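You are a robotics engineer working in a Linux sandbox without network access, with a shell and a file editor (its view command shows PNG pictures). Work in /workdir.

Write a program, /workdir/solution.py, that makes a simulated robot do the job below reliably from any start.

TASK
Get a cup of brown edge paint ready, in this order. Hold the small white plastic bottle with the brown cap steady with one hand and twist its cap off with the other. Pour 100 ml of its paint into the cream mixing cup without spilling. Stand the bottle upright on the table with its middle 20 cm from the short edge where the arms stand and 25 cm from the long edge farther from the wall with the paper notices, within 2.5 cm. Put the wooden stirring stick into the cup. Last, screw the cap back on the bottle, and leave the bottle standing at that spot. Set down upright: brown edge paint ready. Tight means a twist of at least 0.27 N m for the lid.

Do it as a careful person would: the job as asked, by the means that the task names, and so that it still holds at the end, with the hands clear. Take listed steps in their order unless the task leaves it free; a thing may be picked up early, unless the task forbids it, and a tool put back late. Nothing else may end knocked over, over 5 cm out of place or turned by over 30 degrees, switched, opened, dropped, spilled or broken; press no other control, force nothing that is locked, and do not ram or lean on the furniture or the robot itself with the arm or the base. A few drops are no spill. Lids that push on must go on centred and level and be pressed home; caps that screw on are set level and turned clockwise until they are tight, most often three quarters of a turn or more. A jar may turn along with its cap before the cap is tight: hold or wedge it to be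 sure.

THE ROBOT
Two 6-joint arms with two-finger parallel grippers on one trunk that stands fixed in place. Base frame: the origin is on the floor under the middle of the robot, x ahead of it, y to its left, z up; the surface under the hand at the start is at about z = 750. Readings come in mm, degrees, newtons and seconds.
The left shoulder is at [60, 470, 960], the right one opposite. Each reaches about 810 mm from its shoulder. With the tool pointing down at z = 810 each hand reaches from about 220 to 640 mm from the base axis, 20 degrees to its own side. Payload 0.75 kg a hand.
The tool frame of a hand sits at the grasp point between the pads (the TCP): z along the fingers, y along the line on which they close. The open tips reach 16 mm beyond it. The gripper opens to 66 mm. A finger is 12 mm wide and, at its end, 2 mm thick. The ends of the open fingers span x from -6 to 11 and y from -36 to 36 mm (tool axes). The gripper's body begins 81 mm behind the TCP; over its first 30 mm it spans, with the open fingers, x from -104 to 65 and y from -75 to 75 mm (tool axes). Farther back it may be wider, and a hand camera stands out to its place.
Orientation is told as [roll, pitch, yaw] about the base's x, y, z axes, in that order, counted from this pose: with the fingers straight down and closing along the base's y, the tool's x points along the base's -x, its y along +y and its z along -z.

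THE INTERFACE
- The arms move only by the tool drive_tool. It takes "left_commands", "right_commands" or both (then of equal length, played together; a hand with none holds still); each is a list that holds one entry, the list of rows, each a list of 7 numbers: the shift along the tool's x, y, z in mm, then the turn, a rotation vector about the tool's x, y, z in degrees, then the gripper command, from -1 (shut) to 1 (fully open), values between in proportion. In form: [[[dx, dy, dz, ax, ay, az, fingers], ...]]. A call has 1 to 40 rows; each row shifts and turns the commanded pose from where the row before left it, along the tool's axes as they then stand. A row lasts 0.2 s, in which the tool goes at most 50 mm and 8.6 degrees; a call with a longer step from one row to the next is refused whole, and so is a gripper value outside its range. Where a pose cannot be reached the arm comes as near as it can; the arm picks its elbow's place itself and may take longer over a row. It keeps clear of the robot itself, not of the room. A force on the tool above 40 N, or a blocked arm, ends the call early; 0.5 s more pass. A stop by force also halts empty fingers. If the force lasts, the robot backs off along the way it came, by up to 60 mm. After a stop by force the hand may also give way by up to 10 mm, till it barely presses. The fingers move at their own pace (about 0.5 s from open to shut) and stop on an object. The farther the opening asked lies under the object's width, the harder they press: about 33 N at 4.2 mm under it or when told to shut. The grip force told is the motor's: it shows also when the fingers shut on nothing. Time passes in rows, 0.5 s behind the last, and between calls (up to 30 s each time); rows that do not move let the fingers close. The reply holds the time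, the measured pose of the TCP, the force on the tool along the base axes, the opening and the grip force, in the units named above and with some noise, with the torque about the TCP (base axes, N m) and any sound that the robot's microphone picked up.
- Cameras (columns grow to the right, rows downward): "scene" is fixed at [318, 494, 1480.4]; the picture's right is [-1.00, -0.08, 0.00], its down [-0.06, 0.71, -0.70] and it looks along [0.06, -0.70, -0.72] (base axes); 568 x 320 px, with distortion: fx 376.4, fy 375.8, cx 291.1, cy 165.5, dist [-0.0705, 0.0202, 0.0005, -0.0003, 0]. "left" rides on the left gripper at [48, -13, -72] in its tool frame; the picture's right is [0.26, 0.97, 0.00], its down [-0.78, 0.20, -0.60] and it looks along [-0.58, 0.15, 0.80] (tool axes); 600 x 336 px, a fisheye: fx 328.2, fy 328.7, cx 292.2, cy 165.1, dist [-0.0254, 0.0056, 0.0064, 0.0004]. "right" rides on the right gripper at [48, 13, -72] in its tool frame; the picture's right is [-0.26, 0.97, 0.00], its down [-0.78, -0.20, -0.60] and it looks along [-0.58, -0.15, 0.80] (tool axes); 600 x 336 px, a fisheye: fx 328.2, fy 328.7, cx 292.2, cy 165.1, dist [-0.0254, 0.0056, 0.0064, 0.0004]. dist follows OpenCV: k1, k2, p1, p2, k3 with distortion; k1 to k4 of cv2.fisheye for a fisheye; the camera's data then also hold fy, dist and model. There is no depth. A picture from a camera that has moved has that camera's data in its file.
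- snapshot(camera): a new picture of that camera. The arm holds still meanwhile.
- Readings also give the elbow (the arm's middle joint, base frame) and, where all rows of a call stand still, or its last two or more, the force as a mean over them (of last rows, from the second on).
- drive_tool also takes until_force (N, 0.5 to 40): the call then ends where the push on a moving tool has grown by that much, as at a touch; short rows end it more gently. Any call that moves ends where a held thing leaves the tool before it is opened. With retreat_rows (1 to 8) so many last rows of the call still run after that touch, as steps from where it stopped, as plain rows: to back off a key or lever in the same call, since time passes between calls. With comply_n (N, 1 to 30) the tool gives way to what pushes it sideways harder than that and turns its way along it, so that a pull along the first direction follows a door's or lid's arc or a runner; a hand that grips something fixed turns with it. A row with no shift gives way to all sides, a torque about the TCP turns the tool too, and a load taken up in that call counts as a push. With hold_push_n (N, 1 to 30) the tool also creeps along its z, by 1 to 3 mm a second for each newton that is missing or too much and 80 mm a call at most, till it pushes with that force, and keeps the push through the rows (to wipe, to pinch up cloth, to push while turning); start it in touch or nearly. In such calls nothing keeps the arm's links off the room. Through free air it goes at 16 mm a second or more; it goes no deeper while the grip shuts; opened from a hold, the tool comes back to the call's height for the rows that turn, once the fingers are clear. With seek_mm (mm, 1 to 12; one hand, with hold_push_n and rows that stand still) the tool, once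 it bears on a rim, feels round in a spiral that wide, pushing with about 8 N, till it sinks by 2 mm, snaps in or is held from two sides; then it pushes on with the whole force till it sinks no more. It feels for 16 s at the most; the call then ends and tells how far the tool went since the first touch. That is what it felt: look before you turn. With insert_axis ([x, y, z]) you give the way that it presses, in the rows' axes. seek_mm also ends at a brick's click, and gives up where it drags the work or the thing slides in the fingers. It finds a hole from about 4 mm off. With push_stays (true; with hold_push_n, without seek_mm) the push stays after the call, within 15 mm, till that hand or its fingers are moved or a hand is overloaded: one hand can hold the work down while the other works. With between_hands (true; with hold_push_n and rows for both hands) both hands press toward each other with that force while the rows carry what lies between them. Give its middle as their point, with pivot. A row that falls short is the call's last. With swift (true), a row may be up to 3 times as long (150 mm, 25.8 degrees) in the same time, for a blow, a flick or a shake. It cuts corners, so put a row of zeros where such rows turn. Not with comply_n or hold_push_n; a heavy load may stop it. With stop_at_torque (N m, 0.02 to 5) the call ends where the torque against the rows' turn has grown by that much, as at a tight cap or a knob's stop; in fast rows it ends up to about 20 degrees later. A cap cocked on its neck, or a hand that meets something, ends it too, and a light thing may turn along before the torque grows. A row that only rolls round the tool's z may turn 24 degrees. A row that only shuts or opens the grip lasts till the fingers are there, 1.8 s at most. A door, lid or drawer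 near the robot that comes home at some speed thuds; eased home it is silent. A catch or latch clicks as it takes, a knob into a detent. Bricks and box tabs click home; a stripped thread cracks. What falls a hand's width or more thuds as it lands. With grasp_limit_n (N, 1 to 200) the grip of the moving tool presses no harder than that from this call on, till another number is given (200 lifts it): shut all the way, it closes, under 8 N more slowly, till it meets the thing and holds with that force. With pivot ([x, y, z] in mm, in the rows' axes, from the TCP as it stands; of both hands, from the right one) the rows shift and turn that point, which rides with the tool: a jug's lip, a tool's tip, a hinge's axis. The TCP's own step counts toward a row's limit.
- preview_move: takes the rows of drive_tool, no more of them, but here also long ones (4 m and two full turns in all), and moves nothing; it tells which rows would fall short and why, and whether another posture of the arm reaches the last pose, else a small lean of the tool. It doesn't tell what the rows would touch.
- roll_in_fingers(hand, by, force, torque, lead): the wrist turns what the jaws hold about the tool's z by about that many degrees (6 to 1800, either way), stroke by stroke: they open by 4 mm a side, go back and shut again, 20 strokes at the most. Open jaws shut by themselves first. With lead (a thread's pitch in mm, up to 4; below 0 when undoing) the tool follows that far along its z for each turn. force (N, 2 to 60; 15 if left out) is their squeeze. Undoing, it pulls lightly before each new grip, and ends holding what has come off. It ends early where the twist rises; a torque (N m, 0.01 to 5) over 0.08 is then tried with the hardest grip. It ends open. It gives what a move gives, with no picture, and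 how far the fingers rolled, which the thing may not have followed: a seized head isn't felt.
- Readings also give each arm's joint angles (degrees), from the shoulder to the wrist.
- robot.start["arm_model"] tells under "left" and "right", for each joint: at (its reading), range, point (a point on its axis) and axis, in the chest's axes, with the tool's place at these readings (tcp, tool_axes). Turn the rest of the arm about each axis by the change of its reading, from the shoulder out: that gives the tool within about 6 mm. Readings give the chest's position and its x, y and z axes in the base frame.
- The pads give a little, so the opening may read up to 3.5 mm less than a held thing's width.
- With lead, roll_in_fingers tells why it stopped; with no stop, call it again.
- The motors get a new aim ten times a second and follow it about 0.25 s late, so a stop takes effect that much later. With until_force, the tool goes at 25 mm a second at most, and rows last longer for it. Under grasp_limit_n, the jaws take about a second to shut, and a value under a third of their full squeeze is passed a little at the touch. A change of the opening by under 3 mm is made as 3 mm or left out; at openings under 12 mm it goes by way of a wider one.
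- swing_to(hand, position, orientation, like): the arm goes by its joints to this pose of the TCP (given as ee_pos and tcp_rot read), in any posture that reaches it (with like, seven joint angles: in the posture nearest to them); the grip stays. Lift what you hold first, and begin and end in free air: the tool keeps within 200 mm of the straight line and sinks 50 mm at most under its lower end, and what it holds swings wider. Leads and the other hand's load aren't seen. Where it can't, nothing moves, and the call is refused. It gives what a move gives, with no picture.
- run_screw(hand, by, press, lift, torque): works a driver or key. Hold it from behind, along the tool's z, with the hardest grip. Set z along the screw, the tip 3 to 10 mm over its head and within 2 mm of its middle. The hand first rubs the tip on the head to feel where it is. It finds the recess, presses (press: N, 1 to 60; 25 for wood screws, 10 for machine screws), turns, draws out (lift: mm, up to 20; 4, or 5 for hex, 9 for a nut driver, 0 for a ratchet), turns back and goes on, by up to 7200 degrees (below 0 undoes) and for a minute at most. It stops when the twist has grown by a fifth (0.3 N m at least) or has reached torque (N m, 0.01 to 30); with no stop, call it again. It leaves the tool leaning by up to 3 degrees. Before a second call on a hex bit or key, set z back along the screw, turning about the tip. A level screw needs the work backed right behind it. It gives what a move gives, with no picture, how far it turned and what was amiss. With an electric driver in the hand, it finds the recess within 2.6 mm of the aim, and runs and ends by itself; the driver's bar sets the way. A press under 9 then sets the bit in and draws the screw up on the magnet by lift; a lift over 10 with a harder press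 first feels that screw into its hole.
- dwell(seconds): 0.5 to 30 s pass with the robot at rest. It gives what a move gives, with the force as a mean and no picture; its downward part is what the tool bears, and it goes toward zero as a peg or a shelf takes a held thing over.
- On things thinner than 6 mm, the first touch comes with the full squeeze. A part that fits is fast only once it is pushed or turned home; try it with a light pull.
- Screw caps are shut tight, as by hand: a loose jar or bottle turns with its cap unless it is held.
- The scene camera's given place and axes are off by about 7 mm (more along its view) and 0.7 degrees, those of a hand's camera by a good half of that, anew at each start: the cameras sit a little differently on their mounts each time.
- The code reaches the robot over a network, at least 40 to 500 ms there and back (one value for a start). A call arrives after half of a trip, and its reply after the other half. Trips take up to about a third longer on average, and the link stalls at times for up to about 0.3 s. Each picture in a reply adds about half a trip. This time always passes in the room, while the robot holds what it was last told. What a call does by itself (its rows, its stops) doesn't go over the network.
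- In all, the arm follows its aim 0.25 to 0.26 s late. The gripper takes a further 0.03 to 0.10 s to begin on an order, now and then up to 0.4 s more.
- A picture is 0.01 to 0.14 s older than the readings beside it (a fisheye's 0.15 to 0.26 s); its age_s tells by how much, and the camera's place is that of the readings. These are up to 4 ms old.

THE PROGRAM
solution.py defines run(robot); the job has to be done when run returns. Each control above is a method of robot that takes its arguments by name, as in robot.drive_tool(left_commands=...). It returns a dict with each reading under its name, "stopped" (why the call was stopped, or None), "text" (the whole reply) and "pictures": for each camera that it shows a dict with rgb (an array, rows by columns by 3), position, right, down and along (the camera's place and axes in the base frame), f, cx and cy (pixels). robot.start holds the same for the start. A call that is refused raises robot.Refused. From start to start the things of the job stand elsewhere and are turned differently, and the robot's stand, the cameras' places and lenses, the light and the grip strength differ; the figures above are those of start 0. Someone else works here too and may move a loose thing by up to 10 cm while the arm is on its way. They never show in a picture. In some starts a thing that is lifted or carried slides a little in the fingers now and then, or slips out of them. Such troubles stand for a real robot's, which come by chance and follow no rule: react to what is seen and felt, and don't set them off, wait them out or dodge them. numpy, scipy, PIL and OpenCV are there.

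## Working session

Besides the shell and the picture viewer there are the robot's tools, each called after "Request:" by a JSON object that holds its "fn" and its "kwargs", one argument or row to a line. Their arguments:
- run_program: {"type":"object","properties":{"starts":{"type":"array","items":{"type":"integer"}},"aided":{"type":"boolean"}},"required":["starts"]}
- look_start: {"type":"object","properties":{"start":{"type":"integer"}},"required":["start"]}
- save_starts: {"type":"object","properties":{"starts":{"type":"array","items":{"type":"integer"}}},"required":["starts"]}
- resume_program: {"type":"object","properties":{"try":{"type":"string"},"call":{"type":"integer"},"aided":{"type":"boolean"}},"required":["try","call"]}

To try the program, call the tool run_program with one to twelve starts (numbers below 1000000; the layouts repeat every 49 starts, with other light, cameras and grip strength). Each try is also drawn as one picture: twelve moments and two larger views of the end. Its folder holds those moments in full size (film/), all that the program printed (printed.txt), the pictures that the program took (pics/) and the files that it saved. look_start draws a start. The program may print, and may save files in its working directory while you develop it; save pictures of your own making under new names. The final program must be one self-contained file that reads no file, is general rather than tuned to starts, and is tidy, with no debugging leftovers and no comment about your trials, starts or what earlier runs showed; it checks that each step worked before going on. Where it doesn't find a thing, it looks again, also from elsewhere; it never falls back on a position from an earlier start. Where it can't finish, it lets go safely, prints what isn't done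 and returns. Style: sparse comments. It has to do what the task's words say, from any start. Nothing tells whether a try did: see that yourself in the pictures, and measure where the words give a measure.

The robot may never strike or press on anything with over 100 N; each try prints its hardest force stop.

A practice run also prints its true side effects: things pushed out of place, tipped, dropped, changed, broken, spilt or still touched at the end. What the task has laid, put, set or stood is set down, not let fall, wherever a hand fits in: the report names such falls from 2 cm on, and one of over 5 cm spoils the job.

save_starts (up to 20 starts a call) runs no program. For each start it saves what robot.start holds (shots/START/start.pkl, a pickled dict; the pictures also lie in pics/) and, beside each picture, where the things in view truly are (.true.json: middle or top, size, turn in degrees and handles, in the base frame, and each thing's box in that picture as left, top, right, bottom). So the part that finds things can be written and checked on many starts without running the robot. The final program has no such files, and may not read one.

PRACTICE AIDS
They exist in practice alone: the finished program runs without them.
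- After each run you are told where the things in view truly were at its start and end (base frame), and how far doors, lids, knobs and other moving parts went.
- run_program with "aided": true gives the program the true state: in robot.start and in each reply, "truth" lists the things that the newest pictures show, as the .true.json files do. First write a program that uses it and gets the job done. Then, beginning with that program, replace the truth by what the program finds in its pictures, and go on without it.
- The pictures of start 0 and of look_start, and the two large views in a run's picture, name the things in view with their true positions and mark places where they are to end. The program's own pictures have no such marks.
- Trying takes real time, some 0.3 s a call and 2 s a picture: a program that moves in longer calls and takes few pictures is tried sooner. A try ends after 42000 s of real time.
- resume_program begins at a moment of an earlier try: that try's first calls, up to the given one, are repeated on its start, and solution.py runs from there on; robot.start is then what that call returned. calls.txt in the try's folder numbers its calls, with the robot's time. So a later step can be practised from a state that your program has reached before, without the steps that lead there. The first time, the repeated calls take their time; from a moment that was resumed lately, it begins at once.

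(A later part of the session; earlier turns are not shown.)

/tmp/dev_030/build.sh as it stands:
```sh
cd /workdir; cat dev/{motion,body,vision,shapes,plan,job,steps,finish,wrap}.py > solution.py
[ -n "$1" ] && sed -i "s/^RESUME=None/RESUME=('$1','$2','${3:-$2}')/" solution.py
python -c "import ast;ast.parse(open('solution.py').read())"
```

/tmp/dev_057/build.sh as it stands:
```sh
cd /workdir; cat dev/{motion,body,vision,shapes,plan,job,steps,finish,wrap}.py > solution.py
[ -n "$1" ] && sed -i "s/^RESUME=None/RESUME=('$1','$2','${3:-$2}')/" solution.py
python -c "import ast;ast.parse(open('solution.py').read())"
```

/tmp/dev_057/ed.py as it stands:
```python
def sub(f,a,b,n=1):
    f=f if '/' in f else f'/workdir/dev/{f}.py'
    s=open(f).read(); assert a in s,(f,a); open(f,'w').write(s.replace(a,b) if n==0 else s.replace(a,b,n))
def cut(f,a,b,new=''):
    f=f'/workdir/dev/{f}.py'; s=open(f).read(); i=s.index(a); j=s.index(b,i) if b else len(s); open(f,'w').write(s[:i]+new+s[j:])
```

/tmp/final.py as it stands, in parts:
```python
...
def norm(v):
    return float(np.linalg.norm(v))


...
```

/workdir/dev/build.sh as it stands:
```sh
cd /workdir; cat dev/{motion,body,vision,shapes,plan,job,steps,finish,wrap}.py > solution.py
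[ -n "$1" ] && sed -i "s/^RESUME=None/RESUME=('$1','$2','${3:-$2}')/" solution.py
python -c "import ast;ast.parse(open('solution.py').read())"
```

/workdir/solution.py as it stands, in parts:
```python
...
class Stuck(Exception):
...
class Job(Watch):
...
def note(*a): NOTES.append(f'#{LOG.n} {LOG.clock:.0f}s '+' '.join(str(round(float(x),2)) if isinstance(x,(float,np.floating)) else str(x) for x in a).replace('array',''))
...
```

Request:
{"fn": "run_program", "kwargs": {
  "starts": [39202,39208,39220,39223],
  "aided": true
}}

```text
start 39202: the program ran to its end; ended at 421 s after 282 calls; force stops 0; side effects: none; picture: runs/061_start39202/film.png
truly, at the start (base frame, mm): brown paint bottle middle [449.0, -83.0, 824.0], turned -132.0 degrees; mixing cup middle [411.0, 148.0, 795.0], turned -147.0 degrees; steel table top [830.0, -170.0, 750.0], turned -90.0 degrees; stirring stick middle [254.0, 102.0, 752.0], turned -39.0 degrees; lid middle [449.0, -83.0, 893.0], turned -132.0 degrees; leather tab middle [339.0, -223.0, 751.0], turned -40.0 degrees; leather tab middle [399.0, -174.0, 751.0], turned -45.0 degrees; leather tab middle [246.0, -236.0, 751.0], turned -66.0 degrees; leather tab middle [270.0, -247.0, 751.0], turned -68.0 degrees; leather tab middle [347.0, -236.0, 753.0], turned -79.0 degrees; leather tab middle [370.0, -225.0, 752.0], turned 75.0 degrees; leather tab middle [382.0, -220.0, 754.0], turned 33.0 degrees; leather tab middle [224.0, -243.0, 751.0], turned -88.0 degrees; leather tab middle [419.0, -208.0, 758.0], turned 1.0 degrees; leather tab middle [416.0, -218.0, 756.0], turned -33.0 degrees; leather tab middle [409.0, -227.0, 757.0], turned 5.0 degrees
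truly, at the end (base frame, mm): brown paint bottle middle [404.0, -41.0, 824.0], turned -133.0 degrees; mixing cup middle [411.0, 148.0, 795.0], turned -147.0 degrees; stirring stick middle [422.0, 161.0, 819.0], turned 53.0 degrees; pink paint box flap middle [264.0, -402.0, 807.0], turned to -0.0 degrees (shut 0.0, open 115.0); pink box roller middle [258.0, -474.0, 794.0], turned to 0.0 degrees (shut 0.0, open 360.0); edge paint box middle [260.0, -444.0, 788.0], turned -95.0 degrees; round bamboo stand middle [274.0, -449.0, 759.0], turned -90.0 degrees; leather tab middle [325.0, -368.0, 755.0], turned -63.0 degrees; leather tab middle [240.0, -318.0, 751.0], turned -58.0 degrees; leather tab middle [344.0, -386.0, 755.0], turned -35.0 degrees; leather tab middle [360.0, -394.0, 761.0], turned 11.0 degrees; leather tab middle [319.0, -346.0, 754.0], turned -45.0 degrees; leather tab middle [339.0, -373.0, 752.0], turned 10.0 degrees; leather tab middle [321.0, -325.0, 760.0], turned -30.0 degrees; leather tab middle [334.0, -356.0, 752.0], turned 20.0 degrees; leather tab middle [343.0, -349.0, 759.0], turned -43.0 degrees
truly, parts that move: pink paint box flap turns from 0 (shut) to 115 (open) degrees: -0 at the start, -0 to -0 on the way, -0 at the end; pink box roller turns from 0 (shut) to 360 (open) degrees: 0 at the start, 0 to 0 on the way, 0 at the end
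survey 0; make_room 32; uncap 32; pour 92; stand_bottle 173; put_stick_in 184; screw_cap 219; [261] leave 268; Brown edge paint ready: 100 ml in the cup, the cap turned to 0.53 N m, the bottle 2 mm from its spot.

start 39208: the program ran to its end; ended at 484 s after 299 calls; force stops 0; side effects: none; picture: runs/061_start39208/film.png
truly, at the start (base frame, mm): brown paint bottle middle [420.0, -61.0, 824.0], turned 18.0 degrees; mixing cup middle [504.0, 149.0, 795.0], turned -12.0 degrees; steel table top [880.0, -170.0, 750.0], turned -90.0 degrees; stirring stick middle [349.0, 73.0, 752.0], turned 142.0 degrees; lid middle [420.0, -61.0, 893.0], turned 18.0 degrees; leather tab middle [389.0, -222.0, 751.0], turned -40.0 degrees; leather tab middle [449.0, -174.0, 751.0], turned -45.0 degrees; leather tab middle [296.0, -236.0, 751.0], turned -66.0 degrees; leather tab middle [397.0, -236.0, 753.0], turned -79.0 degrees; leather tab middle [320.0, -247.0, 751.0], turned -68.0 degrees; leather tab middle [420.0, -225.0, 752.0], turned 75.0 degrees; leather tab middle [432.0, -220.0, 754.0], turned 33.0 degrees; leather tab middle [274.0, -243.0, 751.0], turned -88.0 degrees; leather tab middle [469.0, -208.0, 758.0], turned 1.0 degrees; leather tab middle [466.0, -218.0, 756.0], turned -33.0 degrees; leather tab middle [459.0, -227.0, 757.0], turned 5.0 degrees
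truly, at the end (base frame, mm): brown paint bottle middle [454.0, -38.0, 824.0], turned 20.0 degrees; mixing cup middle [504.0, 149.0, 795.0], turned -12.0 degrees; steel table top [880.0, -170.0, 750.0], turned -90.0 degrees; stirring stick middle [519.0, 157.0, 820.0], turned 34.0 degrees; pink paint box flap middle [314.0, -402.0, 807.0], turned to -0.0 degrees (shut 0.0, open 115.0); pink box roller middle [308.0, -474.0, 794.0], turned to 0.0 degrees (shut 0.0, open 360.0); edge paint box middle [310.0, -444.0, 788.0], turned -95.0 degrees; round bamboo stand middle [324.0, -448.0, 759.0], turned -90.0 degrees; leather tab middle [290.0, -318.0, 751.0], turned -58.0 degrees; leather tab middle [375.0, -368.0, 755.0], turned -63.0 degrees; leather tab middle [369.0, -346.0, 754.0], turned -45.0 degrees; leather tab middle [394.0, -386.0, 755.0], turned -35.0 degrees; leather tab middle [371.0, -325.0, 760.0], turned -30.0 degrees; leather tab middle [389.0, -373.0, 752.0], turned 10.0 degrees; leather tab middle [384.0, -356.0, 752.0], turned 20.0 degrees; leather tab middle [410.0, -394.0, 761.0], turned 11.0 degrees
truly, parts that move: pink paint box flap turns from 0 (shut) to 115 (open) degrees: -0 at the start, -0 to -0 on the way, -0 at the end; pink box roller turns from 0 (shut) to 360 (open) degrees: 0 at the start, 0 to 0 on the way, 0 at the end
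survey 0; make_room 32; uncap 32; pour 98; stand_bottle 177; put_stick_in 193; screw_cap 227; [261] leave 282; Brown edge paint ready: 100 ml in the cup, the cap turned to 0.51 N m, the bottle 5 mm from its spot.

start 39220: the program ran to its end; ended at 514 s after 333 calls; force stops 0; side effects: none; picture: runs/061_start39220/film.png
truly, at the start (base frame, mm): brown paint bottle middle [565.0, -102.0, 824.0], turned -149.0 degrees; mixing cup middle [570.0, 101.0, 795.0], turned 57.0 degrees; steel table top [880.0, -170.0, 750.0], turned -90.0 degrees; stirring stick middle [299.0, -2.0, 752.0], turned 38.0 degrees; pink box roller middle [308.0, -474.0, 794.0], turned to 0.0 degrees (shut 0.0, open 360.0); lid middle [565.0, -102.0, 893.0], turned -149.0 degrees; edge paint box middle [310.0, -444.0, 788.0], turned -95.0 degrees; round bamboo stand middle [324.0, -448.0, 759.0], turned -90.0 degrees; pink paint box flap middle [314.0, -402.0, 807.0], turned to -0.0 degrees (shut 0.0, open 115.0)
truly, at the end (base frame, mm): brown paint bottle middle [452.0, -41.0, 824.0], turned -147.0 degrees; mixing cup middle [570.0, 101.0, 795.0], turned 57.0 degrees; steel table top [880.0, -170.0, 750.0], turned -90.0 degrees; stirring stick middle [586.0, 106.0, 819.0], turned 18.0 degrees; pink paint box flap middle [314.0, -402.0, 807.0], turned to -0.0 degrees (shut 0.0, open 115.0); pink box roller middle [308.0, -474.0, 794.0], turned to 0.0 degrees (shut 0.0, open 360.0); edge paint box middle [310.0, -444.0, 788.0], turned -95.0 degrees; round bamboo stand middle [324.0, -448.0, 759.0], turned -90.0 degrees; leather tab middle [290.0, -318.0, 751.0], turned -58.0 degrees; leather tab middle [375.0, -368.0, 755.0], turned -63.0 degrees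; leather tab middle [369.0, -346.0, 754.0], turned -45.0 degrees; leather tab middle [394.0, -386.0, 755.0], turned -35.0 degrees; leather tab middle [371.0, -325.0, 760.0], turned -30.0 degrees; leather tab middle [389.0, -373.0, 752.0], turned 10.0 degrees; leather tab middle [410.0, -394.0, 761.0], turned 11.0 degrees; leather tab middle [384.0, -356.0, 752.0], turned 20.0 degrees
truly, parts that move: pink box roller turns from 0 (shut) to 360 (open) degrees: 0 at the start, 0 to 0 on the way, 0 at the end; pink paint box flap turns from 0 (shut) to 115 (open) degrees: -0 at the start, -0 to -0 on the way, -0 at the end
survey 0; make_room 28; uncap 28; pour 125; stand_bottle 200; put_stick_in 211; screw_cap 254; [262] leave 315; Brown edge paint ready: 103 ml in the cup, the cap turned to 0.47 N m, the bottle 1 mm from its spot.

start 39223: the program ran to its end; ended at 401 s after 291 calls; force stops 0; side effects: none; picture: runs/061_start39223/film.png
truly, at the start (base frame, mm): brown paint bottle middle [483.0, -147.0, 824.0], turned 25.0 degrees; mixing cup middle [438.0, 86.0, 795.0], turned 178.0 degrees; steel table top [880.0, -220.0, 750.0], turned -90.0 degrees; stirring stick middle [311.0, -13.0, 752.0], turned -118.0 degrees; lid middle [483.0, -147.0, 893.0], turned 25.0 degrees; leather tab middle [389.0, -272.0, 751.0], turned -40.0 degrees; leather tab middle [397.0, -286.0, 753.0], turned -79.0 degrees; leather tab middle [320.0, -297.0, 751.0], turned -68.0 degrees; leather tab middle [296.0, -286.0, 751.0], turned -66.0 degrees; leather tab middle [420.0, -275.0, 752.0], turned 75.0 degrees; leather tab middle [432.0, -270.0, 754.0], turned 33.0 degrees; leather tab middle [428.0, -317.0, 761.0], turned 74.0 degrees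; leather tab middle [415.0, -298.0, 751.0], turned -96.0 degrees; leather tab middle [274.0, -293.0, 751.0], turned -88.0 degrees; leather tab middle [412.0, -342.0, 761.0], turned -64.0 degrees; leather tab middle [449.0, -224.0, 751.0], turned -45.0 degrees
truly, at the end (base frame, mm): brown paint bottle middle [451.0, -94.0, 824.0], turned 36.0 degrees; mixing cup middle [438.0, 86.0, 795.0], turned 178.0 degrees; stirring stick middle [452.0, 95.0, 819.0], turned -147.0 degrees; pink paint box flap middle [314.0, -452.0, 807.0], turned to -0.0 degrees (shut 0.0, open 115.0); pink box roller middle [308.0, -524.0, 794.0], turned to 0.0 degrees (shut 0.0, open 360.0); edge paint box middle [310.0, -494.0, 788.0], turned -95.0 degrees; round bamboo stand middle [324.0, -498.0, 759.0], turned -90.0 degrees; leather tab middle [290.0, -368.0, 751.0], turned -58.0 degrees; leather tab middle [375.0, -418.0, 755.0], turned -63.0 degrees; leather tab middle [369.0, -396.0, 754.0], turned -45.0 degrees; leather tab middle [371.0, -375.0, 760.0], turned -30.0 degrees; leather tab middle [373.0, -382.0, 753.0], turned -13.0 degrees; leather tab middle [274.0, -293.0, 751.0], turned -88.0 degrees; leather tab middle [382.0, -376.0, 758.0], turned 3.0 degrees; leather tab middle [379.0, -378.0, 755.0], turned -7.0 degrees; leather tab middle [384.0, -406.0, 752.0], turned 20.0 degrees
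truly, parts that move: pink paint box flap turns from 0 (shut) to 115 (open) degrees: -0 at the start, -0 to -0 on the way, -0 at the end; pink box roller turns from 0 (shut) to 360 (open) degrees: 0 at the start, 0 to 0 on the way, 0 at the end
survey 0; make_room 32; uncap 32; pour 94; stand_bottle 178; put_stick_in 189; screw_cap 225; [261] leave 277; Brown edge paint ready: 101 ml in the cup, the cap turned to 0.44 N m, the bottle 2 mm from its spot.
```

```bash
cd /workdir; grep -A0 " cap \[" runs/061_start39220/notes.txt | cut -c1-150; grep -c "" runs/061_start39220/notes.txt; grep -h "STOPPED\|FELL\|TROUBLE" runs/061_*/notes.txt | grep -v torque | cut -c1-200; grep -h "poured\|pour way" runs/061_*/notes.txt | cut -c1-220
bash dev/build.sh 061_start39208 screw_cap; cat >> solution.py <<'EOF'
_seat=Job.seat_cap; COUNT=[0]
def seat(job,way):
    COUNT[0]+=1
    if COUNT[0]==2: raise Stuck('injected')
    ok=_seat(job,way); note('seat',ok)
    return ok and COUNT[0]>2
Job.seat_cap=seat
EOF
```

```text
#37 87s cap [ 546.33 -110.7   927.75] [-0.56  1.05 -0.44] [35.56 44.78 46.8   0.69 75.39  2.13] [ 0.07  0.12 -0.14  0.12  0.08  0.02] [ 0.16 -1.68  0.
--
#46 96s cap [563.45 -97.94 900.03] [ 0.13 -0.09 -1.11] [35.5  52.65 37.36  0.49 76.96  2.13] [ 0.01  0.15 -0.1  -0.07  0.04 -0.01] [-0.09 -3.1  -0.6  
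--
#93 168s cap [ 456.34 -103.88  937.98] [ 0.29  0.14 -0.62] [ 41.68  40.51  51.27   0.61  90.19 158.09] [-0.    0.18 -0.21 -0.02  0.11 -0.08] [-0.19 -1
--
#99 174s cap [ 456.76 -104.01  901.4 ] [ 0.02 -0.46  0.15] [ 41.57  41.38  56.55   0.76  84.21 157.9 ] [-0.05  0.1  -0.2   0.04  0.31 -0.18] [-0.03 -2
--
#107 182s cap [ 456.47 -103.76  900.99] [-1.08  0.21  0.17] [ 41.77  41.28  56.77   0.72  84.18 158.  ] [ 0.11  0.04 -0.11 -0.04  0.31 -0.09] [ 0.13 -
--
#115 189s cap [ 456.89 -103.77  900.7 ] [ 0.03 -0.12  0.26] [ 41.6   41.21  56.91   0.83  83.83 157.92] [-0.02 -0.08  0.1   0.02 -0.08 -0.13] [-0.13 -
313
#93 161s pour way [90. 78. 68. 68. 68. 58. 56. 34. 27. 20. 16. 16.] 38 113 21 (195, 250, 34, 2, 7, 9, 8) [-68.  52.  86. -81. -83. -45.] [65. 42. 46.  1. 45. 56.]
#93 161s pour way [90. 78. 68. 68. 68. 58. 56. 34. 27. 20. 16. 16.] 42 41 40 (300, 300, 16, 0, 0, 0, 0) [-52.  35. 133.   3. -77. -87.] [39. 48. 38. 39. 65. 99.]
#171 229s poured [99.79075179827593, 100.18017194826142, 100.67681481975133]
#99 175s pour way [90. 78. 65. 64. 64. 44. 40. 34. 27. 20. 16. 16.] 25 42 40 (285, 340, 16, 0, 0, 0, 0) [-36.  39. 120.  17. -67. -95.] [  32.   45.   47. -127.  -49. -104.]
#175 255s poured [100.00112814753783, 100.2985999383978, 100.9156353329808]
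#126 208s pour way [90. 78. 65. 64. 64. 46. 46. 34. 27. 20. 16. 16.] 25 50 40 (285, 340, 16, 0, 0, 0, 0) [-38.  45. 102.  22. -60. -95.] [ 28.  48.  34.  22.  58. 135.]
#198 284s poured [102.88363269588896, 103.17607625491861, 103.15676235724524]
#95 148s pour way [90. 78. 68. 68. 68. 58. 56. 34. 27. 20. 16. 16.] 34 41 40 (300, 340, 14, 0, 0, 0, 0) [-58.  39. 117. -18. -68. -81.] [29. 31. 66. 42. 48. 99.]
#176 211s poured [100.57250652630333, 100.76972581761906, 101.28424510538721]
```

Request:
{"fn": "resume_program", "kwargs": {
  "try": "061_start39208",
  "call": 227,
  "aided": true
}}

```text
start 39208: the program ran to its end; ended at 619 s after 162 calls; force stops 0; side effects: none; picture: runs/062_start39208/film.png
truly, at the start (base frame, mm): brown paint bottle middle [420.0, -61.0, 824.0], turned 18.0 degrees; mixing cup middle [504.0, 149.0, 795.0], turned -12.0 degrees; steel table top [880.0, -170.0, 750.0], turned -90.0 degrees; stirring stick middle [349.0, 73.0, 752.0], turned 142.0 degrees; lid middle [420.0, -61.0, 893.0], turned 18.0 degrees; leather tab middle [389.0, -222.0, 751.0], turned -40.0 degrees; leather tab middle [449.0, -174.0, 751.0], turned -45.0 degrees; leather tab middle [296.0, -236.0, 751.0], turned -66.0 degrees; leather tab middle [397.0, -236.0, 753.0], turned -79.0 degrees; leather tab middle [320.0, -247.0, 751.0], turned -68.0 degrees; leather tab middle [420.0, -225.0, 752.0], turned 75.0 degrees; leather tab middle [432.0, -220.0, 754.0], turned 33.0 degrees; leather tab middle [274.0, -243.0, 751.0], turned -88.0 degrees; leather tab middle [469.0, -208.0, 758.0], turned 1.0 degrees; leather tab middle [466.0, -218.0, 756.0], turned -33.0 degrees; leather tab middle [459.0, -227.0, 757.0], turned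 5.0 degrees
truly, at the end (base frame, mm): brown paint bottle middle [454.0, -41.0, 824.0], turned 30.0 degrees; mixing cup middle [504.0, 149.0, 795.0], turned -12.0 degrees; steel table top [880.0, -170.0, 750.0], turned -90.0 degrees; stirring stick middle [519.0, 157.0, 820.0], turned 34.0 degrees; pink paint box flap middle [314.0, -402.0, 807.0], turned to -0.0 degrees (shut 0.0, open 115.0); pink box roller middle [308.0, -474.0, 794.0], turned to 0.0 degrees (shut 0.0, open 360.0); edge paint box middle [310.0, -444.0, 788.0], turned -95.0 degrees; round bamboo stand middle [324.0, -448.0, 759.0], turned -90.0 degrees; leather tab middle [290.0, -318.0, 751.0], turned -58.0 degrees; leather tab middle [375.0, -368.0, 755.0], turned -63.0 degrees; leather tab middle [369.0, -346.0, 754.0], turned -45.0 degrees; leather tab middle [394.0, -386.0, 755.0], turned -35.0 degrees; leather tab middle [371.0, -325.0, 760.0], turned -30.0 degrees; leather tab middle [389.0, -373.0, 752.0], turned 10.0 degrees; leather tab middle [410.0, -394.0, 761.0], turned 11.0 degrees; leather tab middle [384.0, -356.0, 752.0], turned 20.0 degrees
truly, parts that move: pink paint box flap turns from 0 (shut) to 115 (open) degrees: -0 at the start, -0 to -0 on the way, -0 at the end; pink box roller turns from 0 (shut) to 360 (open) degrees: 0 at the start, 0 to 0 on the way, 0 at the end
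screw_cap 227; screw_cap: injected
[262] leave 371; Brown edge paint ready: 100 ml in the cup, the cap turned to 0.49 N m, the bottle 2 mm from its spot.
```

```bash
cd /workdir; python dev/final.py; cp solution.py dev/final_063.py.txt; wc -l solution.py; diff dev/final_057.py.txt solution.py; python -m pyflakes solution.py 2>/dev/null; grep -n "note(\|#D\|open(" solution.py
```

```text
unused defs []
unused attrs set()
unused globals set()
2230 lines; longest 155
2230 solution.py
83,84c83,84
<     LAG = np.array([[-0.15, -0.55, -0.65, -0.25, 0.05, -0.25], [0.15, 1.6, 0.35, 0.25, 0.5, 0.25]])
<     SPREAD = np.array([0.25, 1.1, 0.5, 0.3, 0.5, 0.3])
---
>     LAG = np.array([[-0.18, 0.1, -0.12, -0.22, -0.25, -0.25], [0.17, 2.1, 0.9, 0.24, 0.42, 0.25]])
>     SPREAD = np.array([0.35, 1.2, 0.65, 0.45, 0.6, 0.4])
188c188,189
<         self.cmd, self.goal = self.q.copy(), self.q.copy()
---
>         """At the start and after a stop, the commanded pose can only be guessed from the readings."""
>         self.cmd, self.goal, self.guessed = self.q.copy(), self.q.copy(), True
228c229,231
<         self.cmd, self.goal = (self.q, self.q) if self.reply["stopped"] else (command, q)
---
>         self.cmd, self.goal, self.guessed = command, q, False
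>         if self.reply["stopped"]:
>             self.resync()
959a963,964
>         if arm.guessed:
>             arm.swing(arm.goal)
1037c1042
<         self.poured, self.tightness, self.faults = 0.0, 0.0, []
---
>         self.poured, self.tightness, self.faults, self.watched_from = 0.0, 0.0, [], []
1422c1427
<             if norm(self.mouth + CAP_SEAT * UP - CAP_DEPTH * R[:, 2] - arm.p) < 2.5:
---
>             if norm(self.mouth + CAP_SEAT * UP - CAP_DEPTH * R[:, 2] - arm.p) < 2.5 + 0.5 * again:
1646c1651,1654
<         for _, carry, pour, R in sorted(ways, key=lambda way: way[0])[::3]:
---
>         best = None
>         for cost, carry, pour, R in sorted(ways, key=lambda way: way[0])[::2]:
>             if best and best[0] < cost + 55:
>                 break
1648,1651c1656,1661
<             watch = self.rank(right, self.pour_views(mask, pour[-4]), need=18, other=sweep)
<             if watch:
<                 return carry, R, watch[1][0]
<         raise Stuck("there is no way to pour and watch")
---
>             watch = self.rank(right, self.pour_views(mask, pour), need=18, other=sweep)
>             if watch and (not best or cost + watch[0] < best[0]):
>                 best = cost + watch[0], carry, R, watch[1][0]
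>         if not best:
>             raise Stuck("there is no way to pour and watch")
>         return best[1:]
1653c1663,1664
<     def pour_views(self, mask, q):
---
>     def pour_views(self, mask, pour):
>         """Poses from which the right hand sees lip, rim and paint past the left hand, unlike those that were tried."""
1655c1666
<         (p, R), balls = left.fk(q), left.balls(q)
---
>         (p, R), hands = left.fk(pour[-4]), [left.balls(q) for q in (pour[-4], pour[-2], pour[5], (pour[3] + pour[4]) / 2)]
1662c1673
<             clear = np.r_[in_sight(eye, P[:-len(neck)], balls), in_sight(eye, neck, balls[:-len(left.load)])]
---
>             clear = np.r_[in_sight(eye, P[:-len(neck)], hands[0]), in_sight(eye, neck, hands[0][:-len(left.load)])]
1664c1675,1676
<             if clear[:len(line)].sum() < 11:
---
>             hidden = [np.sum(~in_sight(eye, line, balls)) for balls in hands]
>             if hidden[0] > 4:
1665a1678
>             cost = 0.15 * (distance - 210) + 8 * max(0, max(hidden) - 3)
1668c1681,1682
<                 yield weight @ ~seen + 0.15 * (distance - 210), [(at, turned)], (azimuth, distance, int(weight @ ~seen))
---
>                 tried = sum(norm(at + turned @ mask.eye - old) < 60 for old in self.watched_from)
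>                 yield cost + weight @ ~seen + 60 * tried, [(at, turned)], (azimuth, distance, int(weight @ ~seen), *map(int, hidden))
1700a1715
>                 self.watched_from.append(view.eye)
1769a1785,1786
>         if poured < DOSE - 7 and tilt < TILTS[-1]:
>             raise Stuck("too little paint has run")
2122a2140,2142
>             # The cap may have tipped the bottle in the left hand; let go, it stands straight again.
>             self.park(arm)
>             self.set_down(self.mouth)
2140c2160
<         """See what the hands still hold, and draw them back unless that is the bottle."""
---
>         """See what the hands still hold, and draw them back unless that is the lifted bottle."""
2172a2193,2194
>         if left.holds == "bottle" and not self.bottle_lifted():
>             self.set_down(self.mouth)
```

```bash
cd /workdir; python - <<'EOF'
import sys; sys.path.insert(0,'dev')
from ed import *
sub('steps','''                tried = sum(norm(at + turned @ mask.eye - old) < 60 for old in self.watched_from)
                yield cost + weight @ ~seen + 60 * tried, [(at, turned)], (azimuth, distance, int(weight @ ~seen), *map(int, hidden))''',
'''                yield cost + weight @ ~seen, [(at, turned)], None''')
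sub('steps','''            cost = 0.15 * (distance - 210) + 8 * max(0, max(hidden) - 3)
''','''            cost = 0.15 * (distance - 210) + 8 * max(0, max(hidden) - 3) + 60 * sum(norm(eye - old) < 60 for old in self.watched_from)
''')
sub('steps','past the left hand, unlike those that were tried."""','past the left hand; after a setback, from a new side."""')
EOF
python dev/mock.py "[2,23,29]" 0; python dev/final.py; cp solution.py dev/final_063.py.txt; sed -n '/def pour_views/,/def watch/p' solution.py; grep -n "^\s*#" solution.py
```

```text
2  6 | P:32,144/36None P:37,39/34None CARRY:39/40
23  5 | P:34,41/40None CARRY:28/25
29  5 | P:25,79/40None P:25,42/40None CARRY:24/24
unused defs []
unused attrs set()
unused globals set()
2229 lines; longest 155
    def pour_views(self, mask, pour):
        """Poses from which the right hand sees lip, rim and paint past the left hand; after a setback, from a new side."""
        left, right = self.left, self.right
        (p, R), hands = left.fk(pour[-4]), [left.balls(q) for q in (pour[-4], pour[-2], pour[5], (pour[3] + pour[4]) / 2)]
        for azimuth, (distance, rise) in itertools.product(range(165, 360, 15), ((210, 59), (250, 59), (300, 58), (340, 52), (400, 50))):
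            eye = self.cup + distance * rz(azimuth) @ ry(-rise)[:, 0]
            cup = Lathe(self.cup, UP, eye)
            line, rim = cup.arc(30, -47, 1.9, 4.4, 15)[0], cup_outline(cup)[0][::3]
            neck = bottle_outline(Lathe(p + R @ left.mouth, R @ left.up, eye), False)[0][:50:3]
            P = np.vstack([line, rim, neck])
            clear = np.r_[in_sight(eye, P[:-len(neck)], hands[0]), in_sight(eye, neck, hands[0][:-len(left.load)])]
            weight = np.r_[np.full(len(line), 5), np.full(len(rim) + len(neck), 2)]
            hidden = [np.sum(~in_sight(eye, line, balls)) for balls in hands]
            if hidden[0] > 4:
                continue
            cost = 0.15 * (distance - 210) + 8 * max(0, max(hidden) - 3) + 60 * sum(norm(eye - old) < 60 for old in self.watched_from)
            for at, turned in self.viewpoints(right, self.cup, [distance], [rise], [azimuth], ((-0.33, -0.3), (-0.6, -0.3))):
                seen = clear & mask.sees((P - at) @ turned)
                yield cost + weight @ ~seen, [(at, turned)], None

    def watch(self, rim):
281:        # Rows cannot take the wrist through straight.
440:# An outline is (points, tangents, points just inside, kinds); a kind tells what the edge looks like.
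563:# The bottle's heights count from its mouth, the cup's from its rim, the cap's from its middle.
741:        # The ribs of the wall end where the smooth top begins.
851:        # Seen toward the robot, the steel mirrors the dark platform, so that edge may be the darker side.
902:        # Beyond the strip of table that the job uses lie other things, to be passed well above.
906:            # The robot keeps its own distance from the platform, going by its readings.
923:        # After a setback, other ways and narrower ones are tried, too.
1239:                # From over the table, the shelf below it stays out of sight.
1273:            # A thing that was shifted meanwhile may have been taken for an error of the arm.
1376:            # The hand's pitch on the bottle stays till that stands at its spot, so it has to suit the spot, too.
1689:            # The height is better known from the arm than from the apparent size.
1751:            # The paint is thick: what it has yet to give at this tilt is some seconds' flow.
2109:            # A cap that only lies on the rim wanders off as it turns.
2139:            # The cap may have tipped the bottle in the left hand; let go, it stands straight again.
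```

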